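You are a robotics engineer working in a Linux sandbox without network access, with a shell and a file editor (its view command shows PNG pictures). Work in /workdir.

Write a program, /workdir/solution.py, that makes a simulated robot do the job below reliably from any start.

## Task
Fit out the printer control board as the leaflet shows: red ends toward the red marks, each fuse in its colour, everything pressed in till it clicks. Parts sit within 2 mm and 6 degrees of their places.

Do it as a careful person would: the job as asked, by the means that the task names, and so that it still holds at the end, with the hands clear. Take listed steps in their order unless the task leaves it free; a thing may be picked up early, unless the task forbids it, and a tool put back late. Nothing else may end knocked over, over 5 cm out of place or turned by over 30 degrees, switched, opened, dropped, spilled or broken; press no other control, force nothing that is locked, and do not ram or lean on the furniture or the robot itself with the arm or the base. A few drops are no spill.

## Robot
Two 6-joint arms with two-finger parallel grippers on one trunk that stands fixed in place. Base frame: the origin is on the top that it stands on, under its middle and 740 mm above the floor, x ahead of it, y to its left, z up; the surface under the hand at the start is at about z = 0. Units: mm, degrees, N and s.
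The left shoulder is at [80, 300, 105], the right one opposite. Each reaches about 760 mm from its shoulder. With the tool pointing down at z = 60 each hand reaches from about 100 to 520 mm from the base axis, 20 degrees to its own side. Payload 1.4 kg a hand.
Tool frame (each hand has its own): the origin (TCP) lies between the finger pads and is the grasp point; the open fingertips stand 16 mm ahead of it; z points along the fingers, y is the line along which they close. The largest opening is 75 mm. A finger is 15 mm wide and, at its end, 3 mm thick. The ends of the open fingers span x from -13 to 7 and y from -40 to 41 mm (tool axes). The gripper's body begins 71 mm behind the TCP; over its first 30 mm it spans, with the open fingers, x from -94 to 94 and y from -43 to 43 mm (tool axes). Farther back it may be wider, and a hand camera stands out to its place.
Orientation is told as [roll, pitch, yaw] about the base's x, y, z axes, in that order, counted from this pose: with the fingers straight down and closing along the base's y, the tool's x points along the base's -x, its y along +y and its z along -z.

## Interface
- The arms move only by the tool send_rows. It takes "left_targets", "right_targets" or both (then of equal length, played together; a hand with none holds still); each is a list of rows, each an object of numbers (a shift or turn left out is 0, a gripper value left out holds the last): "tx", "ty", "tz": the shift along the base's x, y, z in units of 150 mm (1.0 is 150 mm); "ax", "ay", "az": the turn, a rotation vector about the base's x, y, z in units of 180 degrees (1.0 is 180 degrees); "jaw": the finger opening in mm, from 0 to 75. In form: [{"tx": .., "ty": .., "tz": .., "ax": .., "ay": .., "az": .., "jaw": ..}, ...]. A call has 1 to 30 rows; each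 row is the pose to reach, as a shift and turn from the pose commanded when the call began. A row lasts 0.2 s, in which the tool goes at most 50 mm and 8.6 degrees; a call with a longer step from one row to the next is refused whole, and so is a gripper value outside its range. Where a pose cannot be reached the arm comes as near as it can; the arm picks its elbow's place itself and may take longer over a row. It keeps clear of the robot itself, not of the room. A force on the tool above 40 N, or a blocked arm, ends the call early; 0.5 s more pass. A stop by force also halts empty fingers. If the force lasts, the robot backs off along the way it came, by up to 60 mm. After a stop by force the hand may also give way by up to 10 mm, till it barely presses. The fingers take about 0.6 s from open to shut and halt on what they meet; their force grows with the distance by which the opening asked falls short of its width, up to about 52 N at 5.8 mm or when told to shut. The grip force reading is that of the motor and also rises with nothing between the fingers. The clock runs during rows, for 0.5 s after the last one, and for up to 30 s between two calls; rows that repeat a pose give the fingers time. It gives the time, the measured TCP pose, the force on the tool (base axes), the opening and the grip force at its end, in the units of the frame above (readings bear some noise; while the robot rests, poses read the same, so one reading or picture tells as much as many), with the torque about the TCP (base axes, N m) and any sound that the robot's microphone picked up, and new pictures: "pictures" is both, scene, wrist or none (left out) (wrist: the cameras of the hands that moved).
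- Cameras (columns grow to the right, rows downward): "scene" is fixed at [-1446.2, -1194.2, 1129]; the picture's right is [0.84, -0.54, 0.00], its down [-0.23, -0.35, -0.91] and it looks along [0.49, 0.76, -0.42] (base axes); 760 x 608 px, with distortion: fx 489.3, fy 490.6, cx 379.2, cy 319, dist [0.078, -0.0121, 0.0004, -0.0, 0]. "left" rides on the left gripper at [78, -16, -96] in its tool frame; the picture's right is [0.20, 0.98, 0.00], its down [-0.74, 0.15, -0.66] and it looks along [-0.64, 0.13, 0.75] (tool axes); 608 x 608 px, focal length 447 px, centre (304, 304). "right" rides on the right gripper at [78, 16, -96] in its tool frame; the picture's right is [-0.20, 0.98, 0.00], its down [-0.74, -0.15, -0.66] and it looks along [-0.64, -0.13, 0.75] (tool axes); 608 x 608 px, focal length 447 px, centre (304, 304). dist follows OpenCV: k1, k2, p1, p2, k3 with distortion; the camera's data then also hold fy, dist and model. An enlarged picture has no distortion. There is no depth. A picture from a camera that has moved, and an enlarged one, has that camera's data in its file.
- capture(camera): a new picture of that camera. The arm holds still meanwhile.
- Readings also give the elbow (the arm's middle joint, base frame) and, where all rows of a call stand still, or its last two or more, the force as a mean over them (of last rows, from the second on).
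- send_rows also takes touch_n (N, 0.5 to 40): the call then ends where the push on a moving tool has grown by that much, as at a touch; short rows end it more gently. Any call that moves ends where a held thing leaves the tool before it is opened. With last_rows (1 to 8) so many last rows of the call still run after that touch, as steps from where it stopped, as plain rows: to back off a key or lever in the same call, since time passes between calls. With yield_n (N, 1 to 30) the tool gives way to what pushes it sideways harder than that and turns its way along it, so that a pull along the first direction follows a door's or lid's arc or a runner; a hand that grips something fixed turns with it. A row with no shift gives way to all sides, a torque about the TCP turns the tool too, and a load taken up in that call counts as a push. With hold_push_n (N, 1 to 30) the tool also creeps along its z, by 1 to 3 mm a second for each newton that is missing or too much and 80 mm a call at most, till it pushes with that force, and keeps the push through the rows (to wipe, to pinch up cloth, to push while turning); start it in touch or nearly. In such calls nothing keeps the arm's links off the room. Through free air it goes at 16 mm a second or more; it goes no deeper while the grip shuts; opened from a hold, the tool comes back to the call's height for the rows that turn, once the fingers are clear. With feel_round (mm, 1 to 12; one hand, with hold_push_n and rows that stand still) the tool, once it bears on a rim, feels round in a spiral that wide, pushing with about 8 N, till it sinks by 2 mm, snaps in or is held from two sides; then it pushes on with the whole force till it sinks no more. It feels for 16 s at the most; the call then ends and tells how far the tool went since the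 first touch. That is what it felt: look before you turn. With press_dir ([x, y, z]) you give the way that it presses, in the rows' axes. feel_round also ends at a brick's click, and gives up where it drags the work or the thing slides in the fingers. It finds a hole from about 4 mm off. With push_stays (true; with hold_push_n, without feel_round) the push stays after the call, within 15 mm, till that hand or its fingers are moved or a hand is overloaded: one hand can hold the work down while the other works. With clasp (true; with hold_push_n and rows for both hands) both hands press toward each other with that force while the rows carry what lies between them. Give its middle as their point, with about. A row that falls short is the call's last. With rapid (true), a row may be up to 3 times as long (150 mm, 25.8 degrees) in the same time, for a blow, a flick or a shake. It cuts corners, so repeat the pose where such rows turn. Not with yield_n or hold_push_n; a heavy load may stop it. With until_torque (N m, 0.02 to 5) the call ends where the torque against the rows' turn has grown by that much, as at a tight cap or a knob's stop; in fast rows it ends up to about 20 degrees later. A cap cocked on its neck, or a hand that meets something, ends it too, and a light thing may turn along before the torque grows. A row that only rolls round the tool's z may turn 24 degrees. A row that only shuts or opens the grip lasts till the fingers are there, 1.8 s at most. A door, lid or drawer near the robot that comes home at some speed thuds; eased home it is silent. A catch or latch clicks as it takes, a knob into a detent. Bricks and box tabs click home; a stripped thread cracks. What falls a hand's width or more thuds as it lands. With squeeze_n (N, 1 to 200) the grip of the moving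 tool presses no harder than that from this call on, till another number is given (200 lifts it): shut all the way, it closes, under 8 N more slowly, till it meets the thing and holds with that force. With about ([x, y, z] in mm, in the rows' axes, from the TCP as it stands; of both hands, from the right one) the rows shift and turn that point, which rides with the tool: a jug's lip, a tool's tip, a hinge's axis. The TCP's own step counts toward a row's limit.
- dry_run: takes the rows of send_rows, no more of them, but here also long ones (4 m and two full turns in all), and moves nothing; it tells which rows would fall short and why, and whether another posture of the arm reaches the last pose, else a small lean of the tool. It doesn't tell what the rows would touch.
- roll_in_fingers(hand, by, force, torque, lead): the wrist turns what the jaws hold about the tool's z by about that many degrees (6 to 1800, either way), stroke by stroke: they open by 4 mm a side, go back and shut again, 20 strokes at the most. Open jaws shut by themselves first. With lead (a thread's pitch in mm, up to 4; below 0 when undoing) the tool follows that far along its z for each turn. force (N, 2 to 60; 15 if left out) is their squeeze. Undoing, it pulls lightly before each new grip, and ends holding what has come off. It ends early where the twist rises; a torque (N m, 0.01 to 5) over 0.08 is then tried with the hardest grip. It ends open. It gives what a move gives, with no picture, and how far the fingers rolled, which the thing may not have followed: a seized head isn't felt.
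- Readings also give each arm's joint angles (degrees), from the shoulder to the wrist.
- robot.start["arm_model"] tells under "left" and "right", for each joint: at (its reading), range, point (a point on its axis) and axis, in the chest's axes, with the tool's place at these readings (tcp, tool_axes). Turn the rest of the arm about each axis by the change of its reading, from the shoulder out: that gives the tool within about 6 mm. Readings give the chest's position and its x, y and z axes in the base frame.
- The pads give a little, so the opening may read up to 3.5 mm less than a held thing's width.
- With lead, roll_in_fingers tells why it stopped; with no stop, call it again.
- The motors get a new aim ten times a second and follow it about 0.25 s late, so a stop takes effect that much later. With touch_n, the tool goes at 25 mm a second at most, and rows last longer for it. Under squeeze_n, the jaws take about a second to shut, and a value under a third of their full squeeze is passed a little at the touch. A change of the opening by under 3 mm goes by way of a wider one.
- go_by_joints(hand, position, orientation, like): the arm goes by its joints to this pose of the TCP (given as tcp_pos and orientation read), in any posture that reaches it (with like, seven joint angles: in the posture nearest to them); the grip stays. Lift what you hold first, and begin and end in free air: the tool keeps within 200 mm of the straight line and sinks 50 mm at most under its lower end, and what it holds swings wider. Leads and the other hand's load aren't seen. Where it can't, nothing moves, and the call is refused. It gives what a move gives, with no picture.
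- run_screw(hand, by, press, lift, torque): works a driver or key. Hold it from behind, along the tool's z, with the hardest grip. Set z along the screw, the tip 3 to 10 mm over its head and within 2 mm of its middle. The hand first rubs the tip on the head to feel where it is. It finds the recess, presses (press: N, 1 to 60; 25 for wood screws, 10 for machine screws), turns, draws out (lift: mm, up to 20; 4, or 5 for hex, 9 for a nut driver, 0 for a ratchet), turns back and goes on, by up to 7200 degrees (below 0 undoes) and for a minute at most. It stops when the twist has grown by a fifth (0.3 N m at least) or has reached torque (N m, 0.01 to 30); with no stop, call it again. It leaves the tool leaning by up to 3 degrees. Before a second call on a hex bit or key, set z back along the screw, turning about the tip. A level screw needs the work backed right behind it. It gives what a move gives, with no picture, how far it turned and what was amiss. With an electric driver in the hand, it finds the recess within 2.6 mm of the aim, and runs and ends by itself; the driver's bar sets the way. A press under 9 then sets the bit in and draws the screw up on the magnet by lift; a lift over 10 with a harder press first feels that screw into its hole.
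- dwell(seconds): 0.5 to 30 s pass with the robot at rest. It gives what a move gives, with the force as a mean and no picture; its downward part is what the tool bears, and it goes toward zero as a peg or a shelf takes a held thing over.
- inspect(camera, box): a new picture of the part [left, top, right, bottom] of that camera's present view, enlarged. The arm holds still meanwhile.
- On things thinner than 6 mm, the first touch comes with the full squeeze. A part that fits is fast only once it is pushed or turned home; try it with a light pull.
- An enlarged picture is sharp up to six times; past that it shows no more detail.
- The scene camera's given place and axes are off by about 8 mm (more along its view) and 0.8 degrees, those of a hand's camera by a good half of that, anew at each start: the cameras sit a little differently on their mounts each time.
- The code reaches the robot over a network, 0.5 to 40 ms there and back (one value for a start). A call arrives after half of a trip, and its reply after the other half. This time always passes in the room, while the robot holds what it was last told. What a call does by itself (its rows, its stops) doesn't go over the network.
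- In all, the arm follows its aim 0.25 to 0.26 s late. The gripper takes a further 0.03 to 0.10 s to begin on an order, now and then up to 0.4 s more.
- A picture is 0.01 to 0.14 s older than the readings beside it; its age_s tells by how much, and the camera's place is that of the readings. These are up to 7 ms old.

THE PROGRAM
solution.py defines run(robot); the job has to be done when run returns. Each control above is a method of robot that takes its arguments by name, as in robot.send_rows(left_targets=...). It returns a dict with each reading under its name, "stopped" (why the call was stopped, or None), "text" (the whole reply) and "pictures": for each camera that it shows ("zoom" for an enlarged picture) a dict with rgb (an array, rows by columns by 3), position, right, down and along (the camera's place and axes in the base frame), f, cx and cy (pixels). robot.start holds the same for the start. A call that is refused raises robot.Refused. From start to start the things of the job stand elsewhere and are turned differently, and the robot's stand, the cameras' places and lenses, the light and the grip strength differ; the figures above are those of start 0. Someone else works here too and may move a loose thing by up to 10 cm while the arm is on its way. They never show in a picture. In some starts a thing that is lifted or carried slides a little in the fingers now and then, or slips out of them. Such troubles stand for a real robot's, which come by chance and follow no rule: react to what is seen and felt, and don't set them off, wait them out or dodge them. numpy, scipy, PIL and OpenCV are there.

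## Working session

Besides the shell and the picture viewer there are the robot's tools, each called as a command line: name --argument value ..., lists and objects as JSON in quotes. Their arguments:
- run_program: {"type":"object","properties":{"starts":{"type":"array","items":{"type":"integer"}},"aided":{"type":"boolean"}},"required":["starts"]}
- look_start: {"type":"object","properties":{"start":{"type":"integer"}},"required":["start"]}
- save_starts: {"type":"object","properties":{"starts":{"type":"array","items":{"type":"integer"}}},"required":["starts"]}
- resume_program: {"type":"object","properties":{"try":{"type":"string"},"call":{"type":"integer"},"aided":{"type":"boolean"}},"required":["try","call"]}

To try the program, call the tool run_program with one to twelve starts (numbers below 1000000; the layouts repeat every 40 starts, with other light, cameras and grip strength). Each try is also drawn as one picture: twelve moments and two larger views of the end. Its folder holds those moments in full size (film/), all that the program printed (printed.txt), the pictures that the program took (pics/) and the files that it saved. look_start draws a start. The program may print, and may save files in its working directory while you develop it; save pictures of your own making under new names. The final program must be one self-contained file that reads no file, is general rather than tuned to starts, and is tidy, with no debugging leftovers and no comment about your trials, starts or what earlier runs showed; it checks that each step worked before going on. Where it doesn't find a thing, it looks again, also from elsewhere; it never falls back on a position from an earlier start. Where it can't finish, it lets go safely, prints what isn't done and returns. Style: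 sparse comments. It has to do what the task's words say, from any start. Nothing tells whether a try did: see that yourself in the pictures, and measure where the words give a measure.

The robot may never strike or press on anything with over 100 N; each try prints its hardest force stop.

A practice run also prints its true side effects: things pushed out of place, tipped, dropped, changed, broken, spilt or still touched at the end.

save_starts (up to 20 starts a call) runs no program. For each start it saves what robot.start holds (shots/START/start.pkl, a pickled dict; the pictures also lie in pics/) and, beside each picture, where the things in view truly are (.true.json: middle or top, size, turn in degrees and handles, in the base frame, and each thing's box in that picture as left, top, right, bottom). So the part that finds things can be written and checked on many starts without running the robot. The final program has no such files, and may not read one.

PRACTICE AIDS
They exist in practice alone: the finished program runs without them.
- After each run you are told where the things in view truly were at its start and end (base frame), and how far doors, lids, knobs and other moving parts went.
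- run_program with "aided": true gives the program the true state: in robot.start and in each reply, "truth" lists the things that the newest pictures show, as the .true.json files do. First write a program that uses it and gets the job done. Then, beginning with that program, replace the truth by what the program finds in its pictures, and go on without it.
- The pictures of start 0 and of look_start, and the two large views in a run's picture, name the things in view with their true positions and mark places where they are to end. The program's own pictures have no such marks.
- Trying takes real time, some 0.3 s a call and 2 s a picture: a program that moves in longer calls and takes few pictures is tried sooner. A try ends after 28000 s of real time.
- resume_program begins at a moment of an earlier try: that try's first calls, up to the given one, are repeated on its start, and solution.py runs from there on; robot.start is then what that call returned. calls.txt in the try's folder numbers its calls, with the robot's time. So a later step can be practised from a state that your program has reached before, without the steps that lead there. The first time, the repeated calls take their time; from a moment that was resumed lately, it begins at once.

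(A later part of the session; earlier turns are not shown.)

```bash
cd /workdir; sed -n 1,330p src/j_job.py
```

```text
# ---------------------------------------------------------------- the job

SURVEY = np.array([[-15, -15, 105, 85, 45, 70], [-15, 0, 90, 85, 45, 70], [15, 15, 60, 85, 62, 110],
                   [30, -45, 105, 85, 75, 110], [-45, -30, 120, 55, 45, 110], [-60, 0, 90, 70, 45, 110],
                   [-60, -30, 90, 85, 75, 110], [-75, -30, 120, 85, 75, 110], [0, -45, 120, 85, 135, -110],
                   [0, 0, 90, 85, 135, -110]], float)
Held = namedtuple("Held", "kind grip T")


class Setback(Exception):
    """A step that didn't work out."""


TROUBLES = (Setback, ArithmeticError, LookupError, ValueError, cv2.error)


def insist(worked, trouble):
    if not worked:
        raise Setback(trouble)


def hover(arm, T):
    """The joint readings for a pose well above and behind a working pose."""
    way = Z - T[:3, 2]
    for height in np.linspace(max(45, 105 - T[2, 3]), 20, 5):
        q, margin = arm.solve(eased(arm, shifted(T, way * height / max(way[2], 1))))
        if margin > 1:
            break
    return q.clip(LOW + 1, HIGH - 1)


def squared(arm, T, grip):
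    """A part's pose in the tool frame, squared up and centred as shut fingers leave it."""
    middle = apply(T @ grip, 12 * Z)
    return shifted(turned(T, turn_onto(T[:3, :3] @ grip[:3, 1], Y), middle), (np.median(arm.middles) - middle[1]) * Y)


def close_up(arm, kind, T, slack):
    return arm.look() if kind.large else arm.zoom(apply(T, kind.shape.centre), kind.shape.radius + slack)


class Job:
    def __init__(self, robot):
        self.arms = [Arm(robot, "left"), Arm(robot, "right")]
        self.kinds, self.world = make_kinds(), World()
        self.sought, self.lost, self.tried, self.steps = None, [], [], []

    def other(self, arm):
        return self.arms[arm is self.arms[0]]

    # ------------------------------------------------------------ getting about

    def travel(self, arm, q, opening=None, alone=True):
        other = self.other(arm)
        if alone:
            self.park(other)
        solids = self.world.solids() + body(other, other.angles)
        stops, lack = find_way(arm, arm.angles, q, solids, max(arm.opening, opening or 0))
        log("way", len(stops), lack) if lack > 1 else 0  #dbg
        insist(lack < 16, "there is no clear way for the arm")
        insist(arm.swing(stops, jaw=opening), "the arm was stopped on its way")

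    def park(self, arm):
        if np.abs(arm.angles - PARK).max() > 5:
            self.travel(arm, PARK, alone=False)

    def face(self, point, distance, earlier):
        """Turn a camera on a point, from another side than the earlier ones. Gives its arm."""
        solids, options = self.world.solids(), []
        for scale in (1, 1.3, 0.75, 1.7):
            for arm in self.arms:
                q, ways = viewpoints(arm, point, scale * distance, solids)
                cost = np.abs(q - arm.angles).max(1) / 120 + 4 * np.abs(ways[:, 2] + 0.87) + 3 * bool(arm.held)
                cost += (np.abs(self.other(arm).angles - PARK).max() > 5) + 0.1 * np.maximum(q[:, 1] - 40, 0)
                cost += sum(4 * ramp(ways @ way, 0.6, 1) for way in earlier)
                options += [(c, arm, *rest) for c, *rest in zip(cost, q, ways)]
            if options:
                _, arm, q, way = min(options, key=lambda option: option[0])
                self.travel(arm, q, None if arm.held else 75)
                earlier.append(way)
                return arm
        return None

    def picture(self, arm):
        """A wide picture, without what the hand holds."""
        pic = arm.look()
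        if arm.held:
            pic.hide(arm.held.kind.shape, arm.T @ arm.held.T)
        return pic

    # ------------------------------------------------------------ finding things

    def survey(self):
        pics = []
        for arm in self.arms:
            for q in SURVEY:
                insist(arm.swing([q], jaw=75), "the arm was stopped while looking round")
                pics.append(arm.look())
            insist(arm.swing([PARK]), "the arm was stopped while looking round")
        return pics

    def get_bearings(self):
        world = self.world
        for arm in self.arms:
            arm.swing([PARK])
        pics = self.survey()
        for arm in self.arms:
            own = [pic for pic in pics if pic.arm is arm]
            arm.balance = white_balance(own)
            arm.seat = find_mount(own, arm.seat, arm.opening)
            arm.adjust(np.zeros(9))
        board = spot_board(pics, 4)
        insist(board is not None, "the board isn't to be seen")
        world.board, world.leaflet, world.trays = level(board), spot_leaflet(pics), spot_trays(pics)
        log("rough board", world.board[:2, 3], heading(world.board), "leaflet", world.leaflet[:2, 3])  #dbg
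        first = world.board
        for _ in range(3):
            world.board, misses = calibrate(self.arms, self.board_views(), world.board)
            log("calibrated", world.board[:2, 3], heading(world.board), misses, *(a.errors for a in self.arms))  #dbg
            if misses.max() < 4:
                break
            self.find_board()
        self.take_stock(pics if gap(first, world.board)[0] < 30 else None)

    def board_views(self):
        """Sights of the board from widely different postures of both arms."""
        world, views = self.world, []
        for arm in self.arms:
            visited, board = [], None
            for _ in range(6):
                centre = apply(world.board, PCB * Z)
                q = np.vstack([viewpoints(arm, centre, far, world.solids(), 38)[0] for far in (230, 300)])
                if not len(q):
                    break
                apart = np.linalg.norm((q[:, None] - (visited or [q.mean(0)])) * [2, 1, 1, 1, 1, 0.5], axis=2)
                visited.append(q[apart.min(1).argmax()])
                self.travel(arm, visited[-1], 75)
                pic = arm.look()
                board = spot_board([pic], 4)
                if board is not None:
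                    T, spread, found = refined(BOARD, pic, board, (1.5, 1.2, 1), 20, 10)
                    log("view", arm.name, visited[-1], T[:3, 3], heading(T), found)  #dbg
                    views.append((pic, pic.back @ T, spread))
                    if gap(level(T), world.board)[0] > 35:
                        world.board = level(T)
                pic.trim()
        insist(len(views) > 3, "the board isn't to be seen")
        return views

    def find_board(self):
        """Look for the board where it was, and then round about."""
        world, earlier = self.world, []
        start = aim = apply(world.board, PCB * Z)
        for turn in range(0, 720, 90):
            arm = self.face(aim, 300, earlier)
            if arm:
                pic = self.picture(arm)
                sight = self.board_in([pic])
                if sight.found > 0.72:
                    world.board = level(sight.T)
                    return
                board = spot_board([pic], shape=world.shape)
                log("find board", aim, None if board is None else board[:3, 3])  #dbg
                if board is not None:
                    world.board, aimed, aim = level(board), aim, apply(level(board), PCB * Z)
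                    if np.linalg.norm(aim - aimed) < 10:
                        return
                    continue
            aim = start + rot(turn * Z) @ (90 * X)
        raise Setback("the board isn't to be seen")

    def take_stock(self, pics=None):
        """Find all loose parts afresh."""
        if pics is None:
            for arm in self.arms:
                self.park(arm)
            pics = self.survey()
        world = self.world
        world.leaflet, world.trays, world.things = spot_leaflet(pics), spot_trays(pics), []
        world.note(pics)
        log("leaflet", world.leaflet[:2, 3], heading(world.leaflet), "trays", [T[:2, 3] for T in world.trays])  #dbg
        self.identify_all()

    def search(self, point):
        """Look round a point for things that aren't known."""
        earlier, pics = [], []
        for _ in range(2):
            arm = self.face(point, 320, earlier)
            pics += [self.picture(arm)] if arm else []
        self.world.note(pics)
        self.identify_all()

    def identify_all(self):
        world = self.world
        log("candidates", [(t.point[:2].round(), t.colours) for t in world.things if not t.kind])  #dbg
        while unknown := [thing for thing in world.things if not thing.kind]:
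            thing = max(unknown, key=lambda t: (TEAL in t.colours, t.point[1]))
            self.identify(thing)
            log("identified", thing.point, thing.kind and (thing.kind.name, thing.sight.T[2, :3], heading(thing.sight.T), thing.sight.found))  #dbg
            world.sift(thing)

    def identify(self, thing):
        """Tell a thing's kind and pose from close by, from up to three sides."""
        world = self.world
        kinds = [kind for kind in self.kinds if kind.colour in thing.colours and world.free_seats(kind)]
        large, earlier, best = TEAL in thing.colours, [], None
        for _ in range(3 * bool(kinds)):
            arm = self.face(thing.point, 320 if large else 190, earlier)
            if not arm:
                break
            pic = arm.look() if large else arm.zoom(thing.point, 38)
            point = nearest_patch(pic, thing.point, thing.colours, world.known())
            if point is None:
                break
            if abs(rim(world.trays, point)[0]) < 50 and not large:
                wider = arm.zoom(point, 85)
                world.trays = [tray_in(wider, T) for T in world.trays]
            result = recognise(kinds, pic, point, world.floor(point), 45 if large else 13)
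            log("recognise", point, result and (result[0].name, result[1].found))  #dbg
            if result and (best is None or result[1].found > best[1].found):
                best, thing.trays = result, world.trays
                thing.seen(*best)
            if best and best[1].found > 0.75:
                break

    def watch(self, arm, thing, slack):
        """Bring the sight of a loose part up to date."""
        kind, pic = thing.kind, close_up(arm, thing.kind, thing.sight.T, slack)
        sight, share = follow(pic, kind, thing.sight, slack, self.world.around(thing))
        thing.seen_again(sight)
        there = sight.found > (0.45 if share > 0.25 else 0.6)
        if there and sight.found < 0.72:
            rival = recognise([kind], pic, thing.point, self.world.floor(thing.point), slack)
            if rival and rival[1].found > sight.found + 0.15:
                far, turn = gap(rival[1].T, sight.T)
                there = far < 45 and (turn < 15 or abs(rival[1].T[2, 2] - sight.T[2, 2]) < 0.2)
                if turn < 15 and there:
                    thing.seen_again(rival[1])
        insist(there, f"the {kind.name} is no longer as it was")

    def close_in(self, arm, thing, goal):
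        """Bring the hand to just above a pose, which is told by its height and follows the sight of a part."""
        height = 26 if thing.kind.large else 14
        insist(arm.solve(goal(14))[1] > 0, f"the {thing.kind.name} is out of reach with this grip")
        insist(arm.line(goal(height + 3), touch_n=18), "the hand met something on its way down")
        self.watch(arm, thing, 4)
        arm.settle(goal(height), 1.0)

    # ------------------------------------------------------------ holding

    def grasp(self, arm, kind, g, T):
        """Shut the fingers on a part."""
        arm.jaws(0)
        if arm.opening > kind.widths[g] + 2 and kind.grips[g, 2, 2] < -0.6:  # the tips have caught a wider step below
            log("regrasp", kind.name, arm.opening, kind.widths[g])  #dbg
            arm.jaws(arm.opening + 5)
            arm.line(shifted(arm.T, 2.2 * T[:3, 2]))
            arm.jaws(0)
        log("grasp", kind.name, arm.opening, kind.widths[g], offset(T @ kind.grips[g], arm.T, 16 * Z))  #dbg
        widest = np.ptp(kind.shape.corners @ kind.grips[g, :3, 1])
        if not max(0.7, kind.widths[g] - 4.5) < arm.opening < widest + 1:
            arm.jaws(max(arm.opening, kind.widths[g]) + 6)
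            return False
        arm.held, self.steps = Held(kind, g, squared(arm, inv(arm.T) @ T, kind.grips[g])), []
        return True

    def check_hold(self, arm, pic=None, proof=0.6):
        """Measure how the part sits in the fingers. Tells whether that is much as it was."""
        kind, g, T = arm.held
        insist(arm.opening > 0.7, f"the {kind.name} has slipped out")
        pic = pic or close_up(arm, kind, arm.T @ T, 8)
        prior, axes = arm.T @ squared(arm, T, kind.grips[g]), arm.T[:3, :3]
        askew = max(0.3, abs(arm.opening + 0.9 - kind.widths[g]) / 2)

        def measured(start, near=prior, slide=2, twist=askew, reaches=kind.reaches):
            spread = doubt(near, (slide, askew, slide), (0.9 + twist, 3 * slide, 0.7 + twist), axes)
            return fit(kind.shape, start, [pic], reaches, near, spread)

        sight = clearest([measured(arm.T @ T, reaches=kind.reaches[-2:]), measured(prior)])
        planned = arm.T @ inv(kind.grips[g])
        for near, twist, doubtful in ((prior, askew, 0.62), (prior, 8, 0.52), (planned, askew, 0.4)):
            if sight.found < doubtful:
                patch = Patch(pic, kind.shape, apply(near, kind.shape.centre), 10)
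                tilted = [turned(near, rot(lean * axes[:, 1]), apply(arm.T, 12 * Z)) for lean in range(-60, 61, 10)]
                rival = clearest(measured(patch.slide(start)[2], near, 6, twist) for start in tilted)
                colours = patch.slide(rival.T)[0] > 0.95 * patch.slide(sight.T)[0]
                sight = rival if colours and rival.found > max(sight.found + 0.15, proof) else sight
        log("hold", kind.name, arm.opening, offset(inv(T), inv(sight.T) @ arm.T, 16 * Z), sight.found, show=(pic, kind.shape, sight.T))  #dbg
        if sight.found > 0.4:
            arm.held = Held(kind, g, inv(arm.T) @ sight.T)
        if sight.found > 0.7 and askew < 0.4 and kind.widths[g] > 9:
            arm.middles.append(apply(arm.held.T @ kind.grips[g], 12 * Z)[1])
        far, turn = gap(T, arm.held.T)
        return far < 3.5 and turn < 10

    def release(self, arm, spare):
        held, arm.held = arm.held, None
        arm.jaws(max(held.kind.widths[held.grip], arm.opening + 1) + spare)

    def withdraw(self, arm):
        arm.line(raised(arm.T, 14))
        arm.line(arm.tool(hover(arm, raised(arm.T, -14))))

    # ------------------------------------------------------------ the steps

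    def pick(self, kind):
        """Take up the part of a kind that is easiest to get seated."""
        world, options = self.world, []
        for thing in [t for t in world.things if t.kind is kind]:
            failures = [cost for point, cost in self.tried if np.linalg.norm(point - thing.point) < 12]
            costs = picking(self.arms, kind, thing.sight.T, world.around(thing))
            options.append((thing, costs + sum(failures), failures))
        thing, start, failures = min(options, key=lambda option: option[1].min())
        self.sought = thing
        best = np.isfinite(start.min()) and Routes(world, self.arms, kind, world.solids(thing)).best(start)
        if (not best or len(failures) % 3 == 2) and not kind.large:
            self.tried.append((thing.point, 0))
            self.dislodge(thing)
            return
        insist(best, f"no way to take the {kind.name}")
        arm, g = self.arms[best[0]], best[1]
        self.tried.append((thing.point, 3 * np.outer([a is arm for a in self.arms], kind.alike(g))))
        log("PICK", kind.name, thing.point, arm.name, g, kind.widths[g], start[best], (thing.sight.T @ kind.grips[g])[:3, 2])  #dbg

        def goal(height):
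            return raised(thing.sight.T @ kind.grips[g], height)

        planned = goal(0)
```

```bash
cd /workdir; sed -n 331,640p src/j_job.py
```

```text
        self.travel(arm, hover(arm, planned), kind.gapes[g])
        self.watch(arm, thing, 28 if kind.large else 14)
        if gap(planned, goal(0))[1] > 6 or min(arm.solve(goal(height))[1] for height in (0, 14)) <= 0:
            self.tried.pop()
            return
        self.close_in(arm, thing, goal)
        beyond, short = (5, 7) if kind.shallow[g] else (0, 3.5)
        insist(arm.lower(goal(0), beyond, short), "the fingers didn't get round the part")
        self.watch(arm, thing, 3)
        log("down", offset(goal(0), arm.T, 16 * Z)[:3], arm.stopped)  #dbg
        insist(arm.T[2, 3] - goal(0)[2, 3] < short + 2, "the fingers didn't get round the part")
        if not kind.shallow[g]:
            arm.settle(goal(0), 1.5, 0 * Z)
        insist(self.grasp(arm, kind, g, thing.sight.T), f"the fingers missed the {kind.name}")
        world.things.remove(thing)
        self.tried.pop()
        if not kind.large:
            self.draw_out(arm, thing)
        self.withdraw(arm)

    def draw_out(self, arm, thing):
        """Slide a part that lies beside a tray well clear of the lip, which it could hook when lifted."""
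        outside, way = rim(thing.trays, thing.point - thing.drift)
        spare = outside - ((thing.point - apply(thing.sight.T, thing.kind.shape.corners)) @ way).max()
        if outside > 0 and spare < 10:
            goals = np.array([shifted(arm.T, (wanted - spare) * way + Z) for wanted in (16, 13, 10)])
            free = room(arm, arm.solve(raised(goals, 4))[0], self.world.around(thing), arm.opening) > 0
            insist(arm.settle(goals[free.argmax() if free.any() else -1], 1.5), "the part is stuck beside a tray")
            log("drawn out", outside, spare, free, offset(goals[0], arm.T, 16 * Z)[:3])  #dbg

    def dislodge(self, thing):
        """Drag a part out of a tight spot."""
        kind, solids = thing.kind, self.world.around(thing)
        plan = dragging(self.arms, thing, solids)
        insist(plan, f"no way to take the {kind.name}")
        arm, T, opening, shift = plan
        log("DRAG", kind.name, thing.point, arm.name, T[:3, 2], opening, shift)  #dbg
        first = thing.point

        def goal(height):
            return shifted(T, thing.point - first + height * Z)

        self.travel(arm, hover(arm, T), opening)
        self.watch(arm, thing, 14)
        self.close_in(arm, thing, goal)
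        beyond, short = (0, 4) if opening else (6, 7)
        insist(arm.lower(goal(0), beyond, short), f"the fingers didn't get down to the {kind.name}")
        log("down", offset(goal(0), arm.T, 16 * Z)[:3], arm.stopped)  #dbg
        if opening:
            arm.jaws(0)
            arm.line(shifted(arm.T, shift + 2 * Z), step=5)
            arm.line(shifted(goal(0), shift), step=3, touch_n=8)
            arm.jaws(opening)
        else:
            for _ in range(3):  # the wrist gives, so the tips lag behind
                rest = (shift + (goal(0) - arm.T)[:3, 3]) * [1, 1, 0]
                if rest @ unit(shift) > 5:
                    arm.line(shifted(arm.T, rest), step=3, hold_push_n=3, press_dir=[0, 0, -1])
                    log("drag", (arm.T - goal(0))[:3, 3], arm.force)  #dbg
                    arm.press(1)
                    log("drag", (arm.T - goal(0))[:3, 3], arm.force)  #dbg
        log("dragged", (arm.T - goal(0))[:3, 3], arm.opening, arm.force)  #dbg
        thing.point = thing.point + (arm.T - goal(0))[:3, 3]
        self.recover()

    def carry_on(self, arm):
        """Take the next step with the part in the hand."""
        self.check_hold(arm)
        routes = Routes(self.world, self.arms, arm.held.kind, self.world.solids(), arm.held, self.steps)
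        start = np.full(routes.value.shape, np.inf)
        start[self.arms.index(arm), -1] = 0
        best = routes.best(start)
        if not best:
            self.let_go(arm)
        insist(best, "there was no way on with the part in the hand")
        step, target = routes.steps[best]
        self.steps.append(step)
        log("STEP", step, arm.name, routes.value[best], target if step == "pass" else target[:3, 3])  #dbg
        {"seat": self.seat, "put": self.put, "pass": self.hand_over}[step](arm, target)

    def put(self, arm, T):
        """Set the part down for another grip."""
        kind = arm.held.kind
        self.travel(arm, hover(arm, T @ inv(arm.held.T)))
        self.check_hold(arm)
        goal = T @ inv(arm.held.T)
        insist(arm.solve(goal)[1] > 0 and arm.line(raised(goal, 6), touch_n=18), "the place isn't free")
        arm.line(raised(goal, -9), step=3, touch_n=8)
        log("put", arm.T[2, 3] - goal[2, 3], arm.stopped)  #dbg
        insist(arm.opening > 0.7, f"the {kind.name} has slipped out")
        T = arm.T @ arm.held.T
        self.release(arm, 8)
        thing = Thing(None, [kind.colour])
        thing.seen(kind, Sight(T, doubt(T, 2, 5), 1.0))
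        self.world.things.append(thing)
        self.withdraw(arm)

    def let_go(self, arm):
        T = lodging(self.world, arm, self.world.solids())
        insist(T is not None, "there is no room to put a part down")
        self.put(arm, T)

    def hand_over(self, giver, g):
        kind, taker = giver.held.kind, self.other(giver)
        grip = kind.grips[g]
        T = meeting(self.world, giver, inv(giver.held.T), taker, grip, self.world.solids())
        insist(T is not None, f"no place to pass the {kind.name}")
        self.travel(giver, giver.solve(T @ inv(giver.held.T))[0])
        self.travel(taker, taker.solve(T @ grip @ pose(p=-50 * Z))[0], kind.widths[g] + 9, alone=False)
        taken = self.check_hold(giver) and self.take(taker, giver, g)
        if taken:
            self.release(giver, 6)
        leaver = giver if taken else taker
        leaver.line(leaver.T @ pose(p=-50 * Z), step=10)
        self.park(leaver)
        insist(taken, f"the other hand didn't get the {kind.name}")

    def take(self, arm, giver, g):
        """Close in on a part that the other hand holds out, and grip it."""
        kind, T = giver.held.kind, giver.T @ giver.held.T
        sight, grip = Sight(T, doubt(T, 3.5, 1.5), 1.0), kind.grips[g]
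        for slack, back, tolerance in ((13, 20, 2.0), (4, 14, 0.8)):
            hand = hand_solids(sight.T @ inv(giver.held.T), giver.opening, giver.opening)
            sight, _ = follow(close_up(arm, kind, sight.T, slack), kind, sight, slack, hand)
            if not (sight.found > 0.4 and arm.settle(sight.T @ grip @ pose(p=-back * Z), tolerance, arm.T[:3, 2])):
                return False
        return (arm.line(sight.T @ grip, step=5, touch_n=10) and arm.settle(sight.T @ grip, 1.2, 0 * Z)
                and self.grasp(arm, kind, g, sight.T))

    def board_in(self, pics, sight=None, slack=3.0):
        """The board in pictures, near an earlier sight of it or else near where it is taken to be."""
        sight = sight or Sight(self.world.board, np.zeros((6, 6)), 1.0)
        reaches = (6, 4, 3, 2, 1.5, 1) if slack > 2 else (2, 1.5, 1, 0.7)
        spread = sight.spread + doubt(sight.T, slack, slack / 3)
        new = fit(self.world.shape, sight.T, pics, reaches, sight.T, spread)
        log("board", offset(sight.T, new.T, BOARD.centre), new.found, show=(pics[-1], self.world.shape, new.T))  #dbg
        return new

    def seat(self, arm, seat):
        """Press the part into its seat till it clicks."""
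        kind, world = arm.held.kind, self.world
        board, shift = Sight(world.board, np.zeros((6, 6)), 1.0), np.zeros(3)

        def goal(height):
            return shifted(board.T @ seat @ inv(arm.held.T), shift + height * Z)

        def take_aim(slack):
            nonlocal board
            pics = [arm.look()] + ([] if kind.large else [close_up(arm, kind, arm.T @ arm.held.T, 14)])
            self.check_hold(arm, pics[-1], 0.85)  # a socket of the part's colour can pass for it
            for pic in pics:
                pic.hide(kind.shape, arm.T @ arm.held.T)
            sight = self.board_in(pics, board, slack)
            insist(sight.found > 0.45 or kind.large, "the board is no longer where it was")
            board = sight if sight.found > 0.45 else board
            insist(arm.solve(goal(0))[1] > 0, "the seat is out of reach with this grip")

        aside = -60 * np.sign(arm.mount[1, 3]) * Y * kind.large  # so that the camera sees past the part
        self.travel(arm, hover(arm, goal(0) @ pose(p=aside)))
        if not self.check_hold(arm):
            return
        board = self.board_in([self.picture(arm)])
        insist(board.found > 0.55, "the board is no longer where it was")
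        world.board = level(board.T)
        if kind.large:
            self.travel(arm, hover(arm, goal(0)))
        insist(arm.line(goal(kind.depth + 6), touch_n=18), "the hand met something on its way down")
        arm.clicked = False
        for attempt, limit in enumerate((2, 5, 0, 7, 3, 0)):
            take_aim(2.5 if attempt else 1.0)
            insist(arm.settle(goal(kind.depth + 2), 0.6), "the hand was stopped over the seat")
            log("aim", offset(goal(kind.depth + 2), arm.T, 16 * Z))  #dbg
            arm.line(goal(-7), step=4, touch_n=10)
            log("pushed", "click" * arm.clicked, (arm.T - goal(0))[:3, 3], arm.force)  #dbg
            deeper = goal(kind.depth)[2, 3] - arm.T[2, 3]
            if not arm.clicked and (deeper > 2 or attempt > 1):
                arm.press(20, feel_round=4)
                log("felt", "click" * arm.clicked, (arm.T - goal(0))[:3, 3], arm.force)  #dbg
            if arm.clicked:
                break
            # It stands on the rim, so the height tells how far its distance from the camera was misjudged.
            ray = arm.T[:3, :3] @ (arm.held.T - arm.mount)[:3, 3]
            shift = np.clip(deeper - shift[2], -limit, limit) * ray / max(-ray[2], 80)
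            arm.line(raised(arm.T, max(goal(kind.depth + 5)[2, 3] - arm.T[2, 3], 5)))
        insist(arm.clicked, f"the {kind.name} doesn't go in")
        arm.press(12)
        log("home", (arm.T - goal(0))[:3, 3], arm.force)  #dbg
        arm.press(1)
        self.release(arm, (kind.gapes - kind.widths)[arm.held.grip] - 3)
        log("let go", arm.opening, arm.force)  #dbg
        world.set_seated(world.seated + [(kind, seat)])
        self.withdraw(arm)
        self.confirm(arm, board, kind, seat)

    def confirm(self, arm, board, kind, seat):
        """See that a part is in its seat, if need be from elsewhere."""
        world, earlier = self.world, []
        for _ in range(3 * arm.clicked):
            pic = close_up(arm, kind, board.T @ seat, 30)
            T = self.board_in([pic], board, 2.5).T @ seat
            sight = refined(kind.shape, pic, T, kind.reaches[2:], 1.0, 2)
            log("confirm", offset(T, sight.T, kind.shape.centre), sight.found, show=(pic, kind.shape, sight.T))  #dbg
            if sight.found > 0.45 and gap(sight.T, T)[0] < 3 and gap(sight.T, T)[1] < 6:
                return
            self.find_board()
            arm = self.face(apply(world.board @ seat, kind.shape.centre), 300 if kind.large else 190, earlier) or arm
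            board = self.board_in([self.picture(arm)])
        world.set_seated(world.seated[:-1])
        self.lost.append((apply(board.T @ seat, kind.shape.centre), kind))
        raise Setback(f"the {kind.name} hasn't stayed in its seat")

    def get_clear(self):
        """Note what has slipped out of the fingers, and lift the hands."""
        for arm in self.arms:
            if arm.held:
                arm.jaws(0)
            if arm.held and arm.opening < 0.7:
                self.lost.append((apply(arm.T @ arm.held.T, arm.held.kind.shape.centre) * [1, 1, 0], arm.held.kind))
                arm.held = None
            if arm.T[2, 3] < 100:
                self.withdraw(arm)

    def recover(self):
        """Find again what may have moved."""
        world = self.world
        self.get_clear()
        self.find_board()
        if self.sought in world.things:
            world.things.remove(self.sought)
            self.lost.append((self.sought.point, self.sought.kind))
        while self.lost:
            point, kind = self.lost.pop()
            point = np.r_[point[:2], world.floor(point) + 10]
            world.things.append(Thing(point, [kind.colour]))
            self.search(point)

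    def prepare(self):
        """Find the board and the parts. Tells whether that worked."""
        for _ in range(3):
            try:
                self.get_bearings()
                return True
            except TROUBLES as trouble:
                log("SETBACK", trouble, [a.stopped for a in self.arms])  #dbg
                crashed(trouble)  #dbg
                print(trouble)
        return False

    def fit_out(self, kind):
        """Seat all parts of a kind. Tells whether that worked."""
        patience, setbacks, shaken, self.tried = 15 + 3 * len(kind.seats), 0, False, []
        for _ in range(25 + 10 * len(kind.seats)):
            if not self.world.free_seats(kind) or patience < 0:
                break
            try:
                if shaken:
                    self.recover()
                shaken = False
                holders = [arm for arm in self.arms if arm.held]
                if holders:
                    self.carry_on(holders[0])
                elif setbacks < 5 and any(thing.kind is kind for thing in self.world.things):
                    self.pick(kind)
                else:
                    patience, setbacks = patience - 3, 0
                    self.take_stock()
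            except TROUBLES as trouble:
                log("SETBACK", trouble, [a.stopped for a in self.arms])  #dbg
                crashed(trouble)  #dbg
                patience, setbacks, shaken = patience - 1, setbacks + 1, True
        return not self.world.free_seats(kind)

    def finish(self):
        """Put down what is held, and take the hands away."""
        for _ in range(4):
            try:
                self.get_clear()
                for arm in self.arms:
                    if arm.held:
                        self.let_go(arm)
                for arm in self.arms:
                    self.park(arm)
                return
            except TROUBLES as trouble:
                crashed(trouble)  #dbg
                print(trouble)


def run(robot):
    robot = Recorder(robot)  #dbg
    job = Job(robot)
    JOB.append(job)  #dbg
    if job.prepare():
        for kind in job.kinds:
            if not job.fit_out(kind):
                break
        job.finish()
    left = [kind.name for kind in job.kinds for _ in job.world.free_seats(kind)]
    print("Not fitted: " + ", ".join(left) if left else "All parts are fitted.")
```

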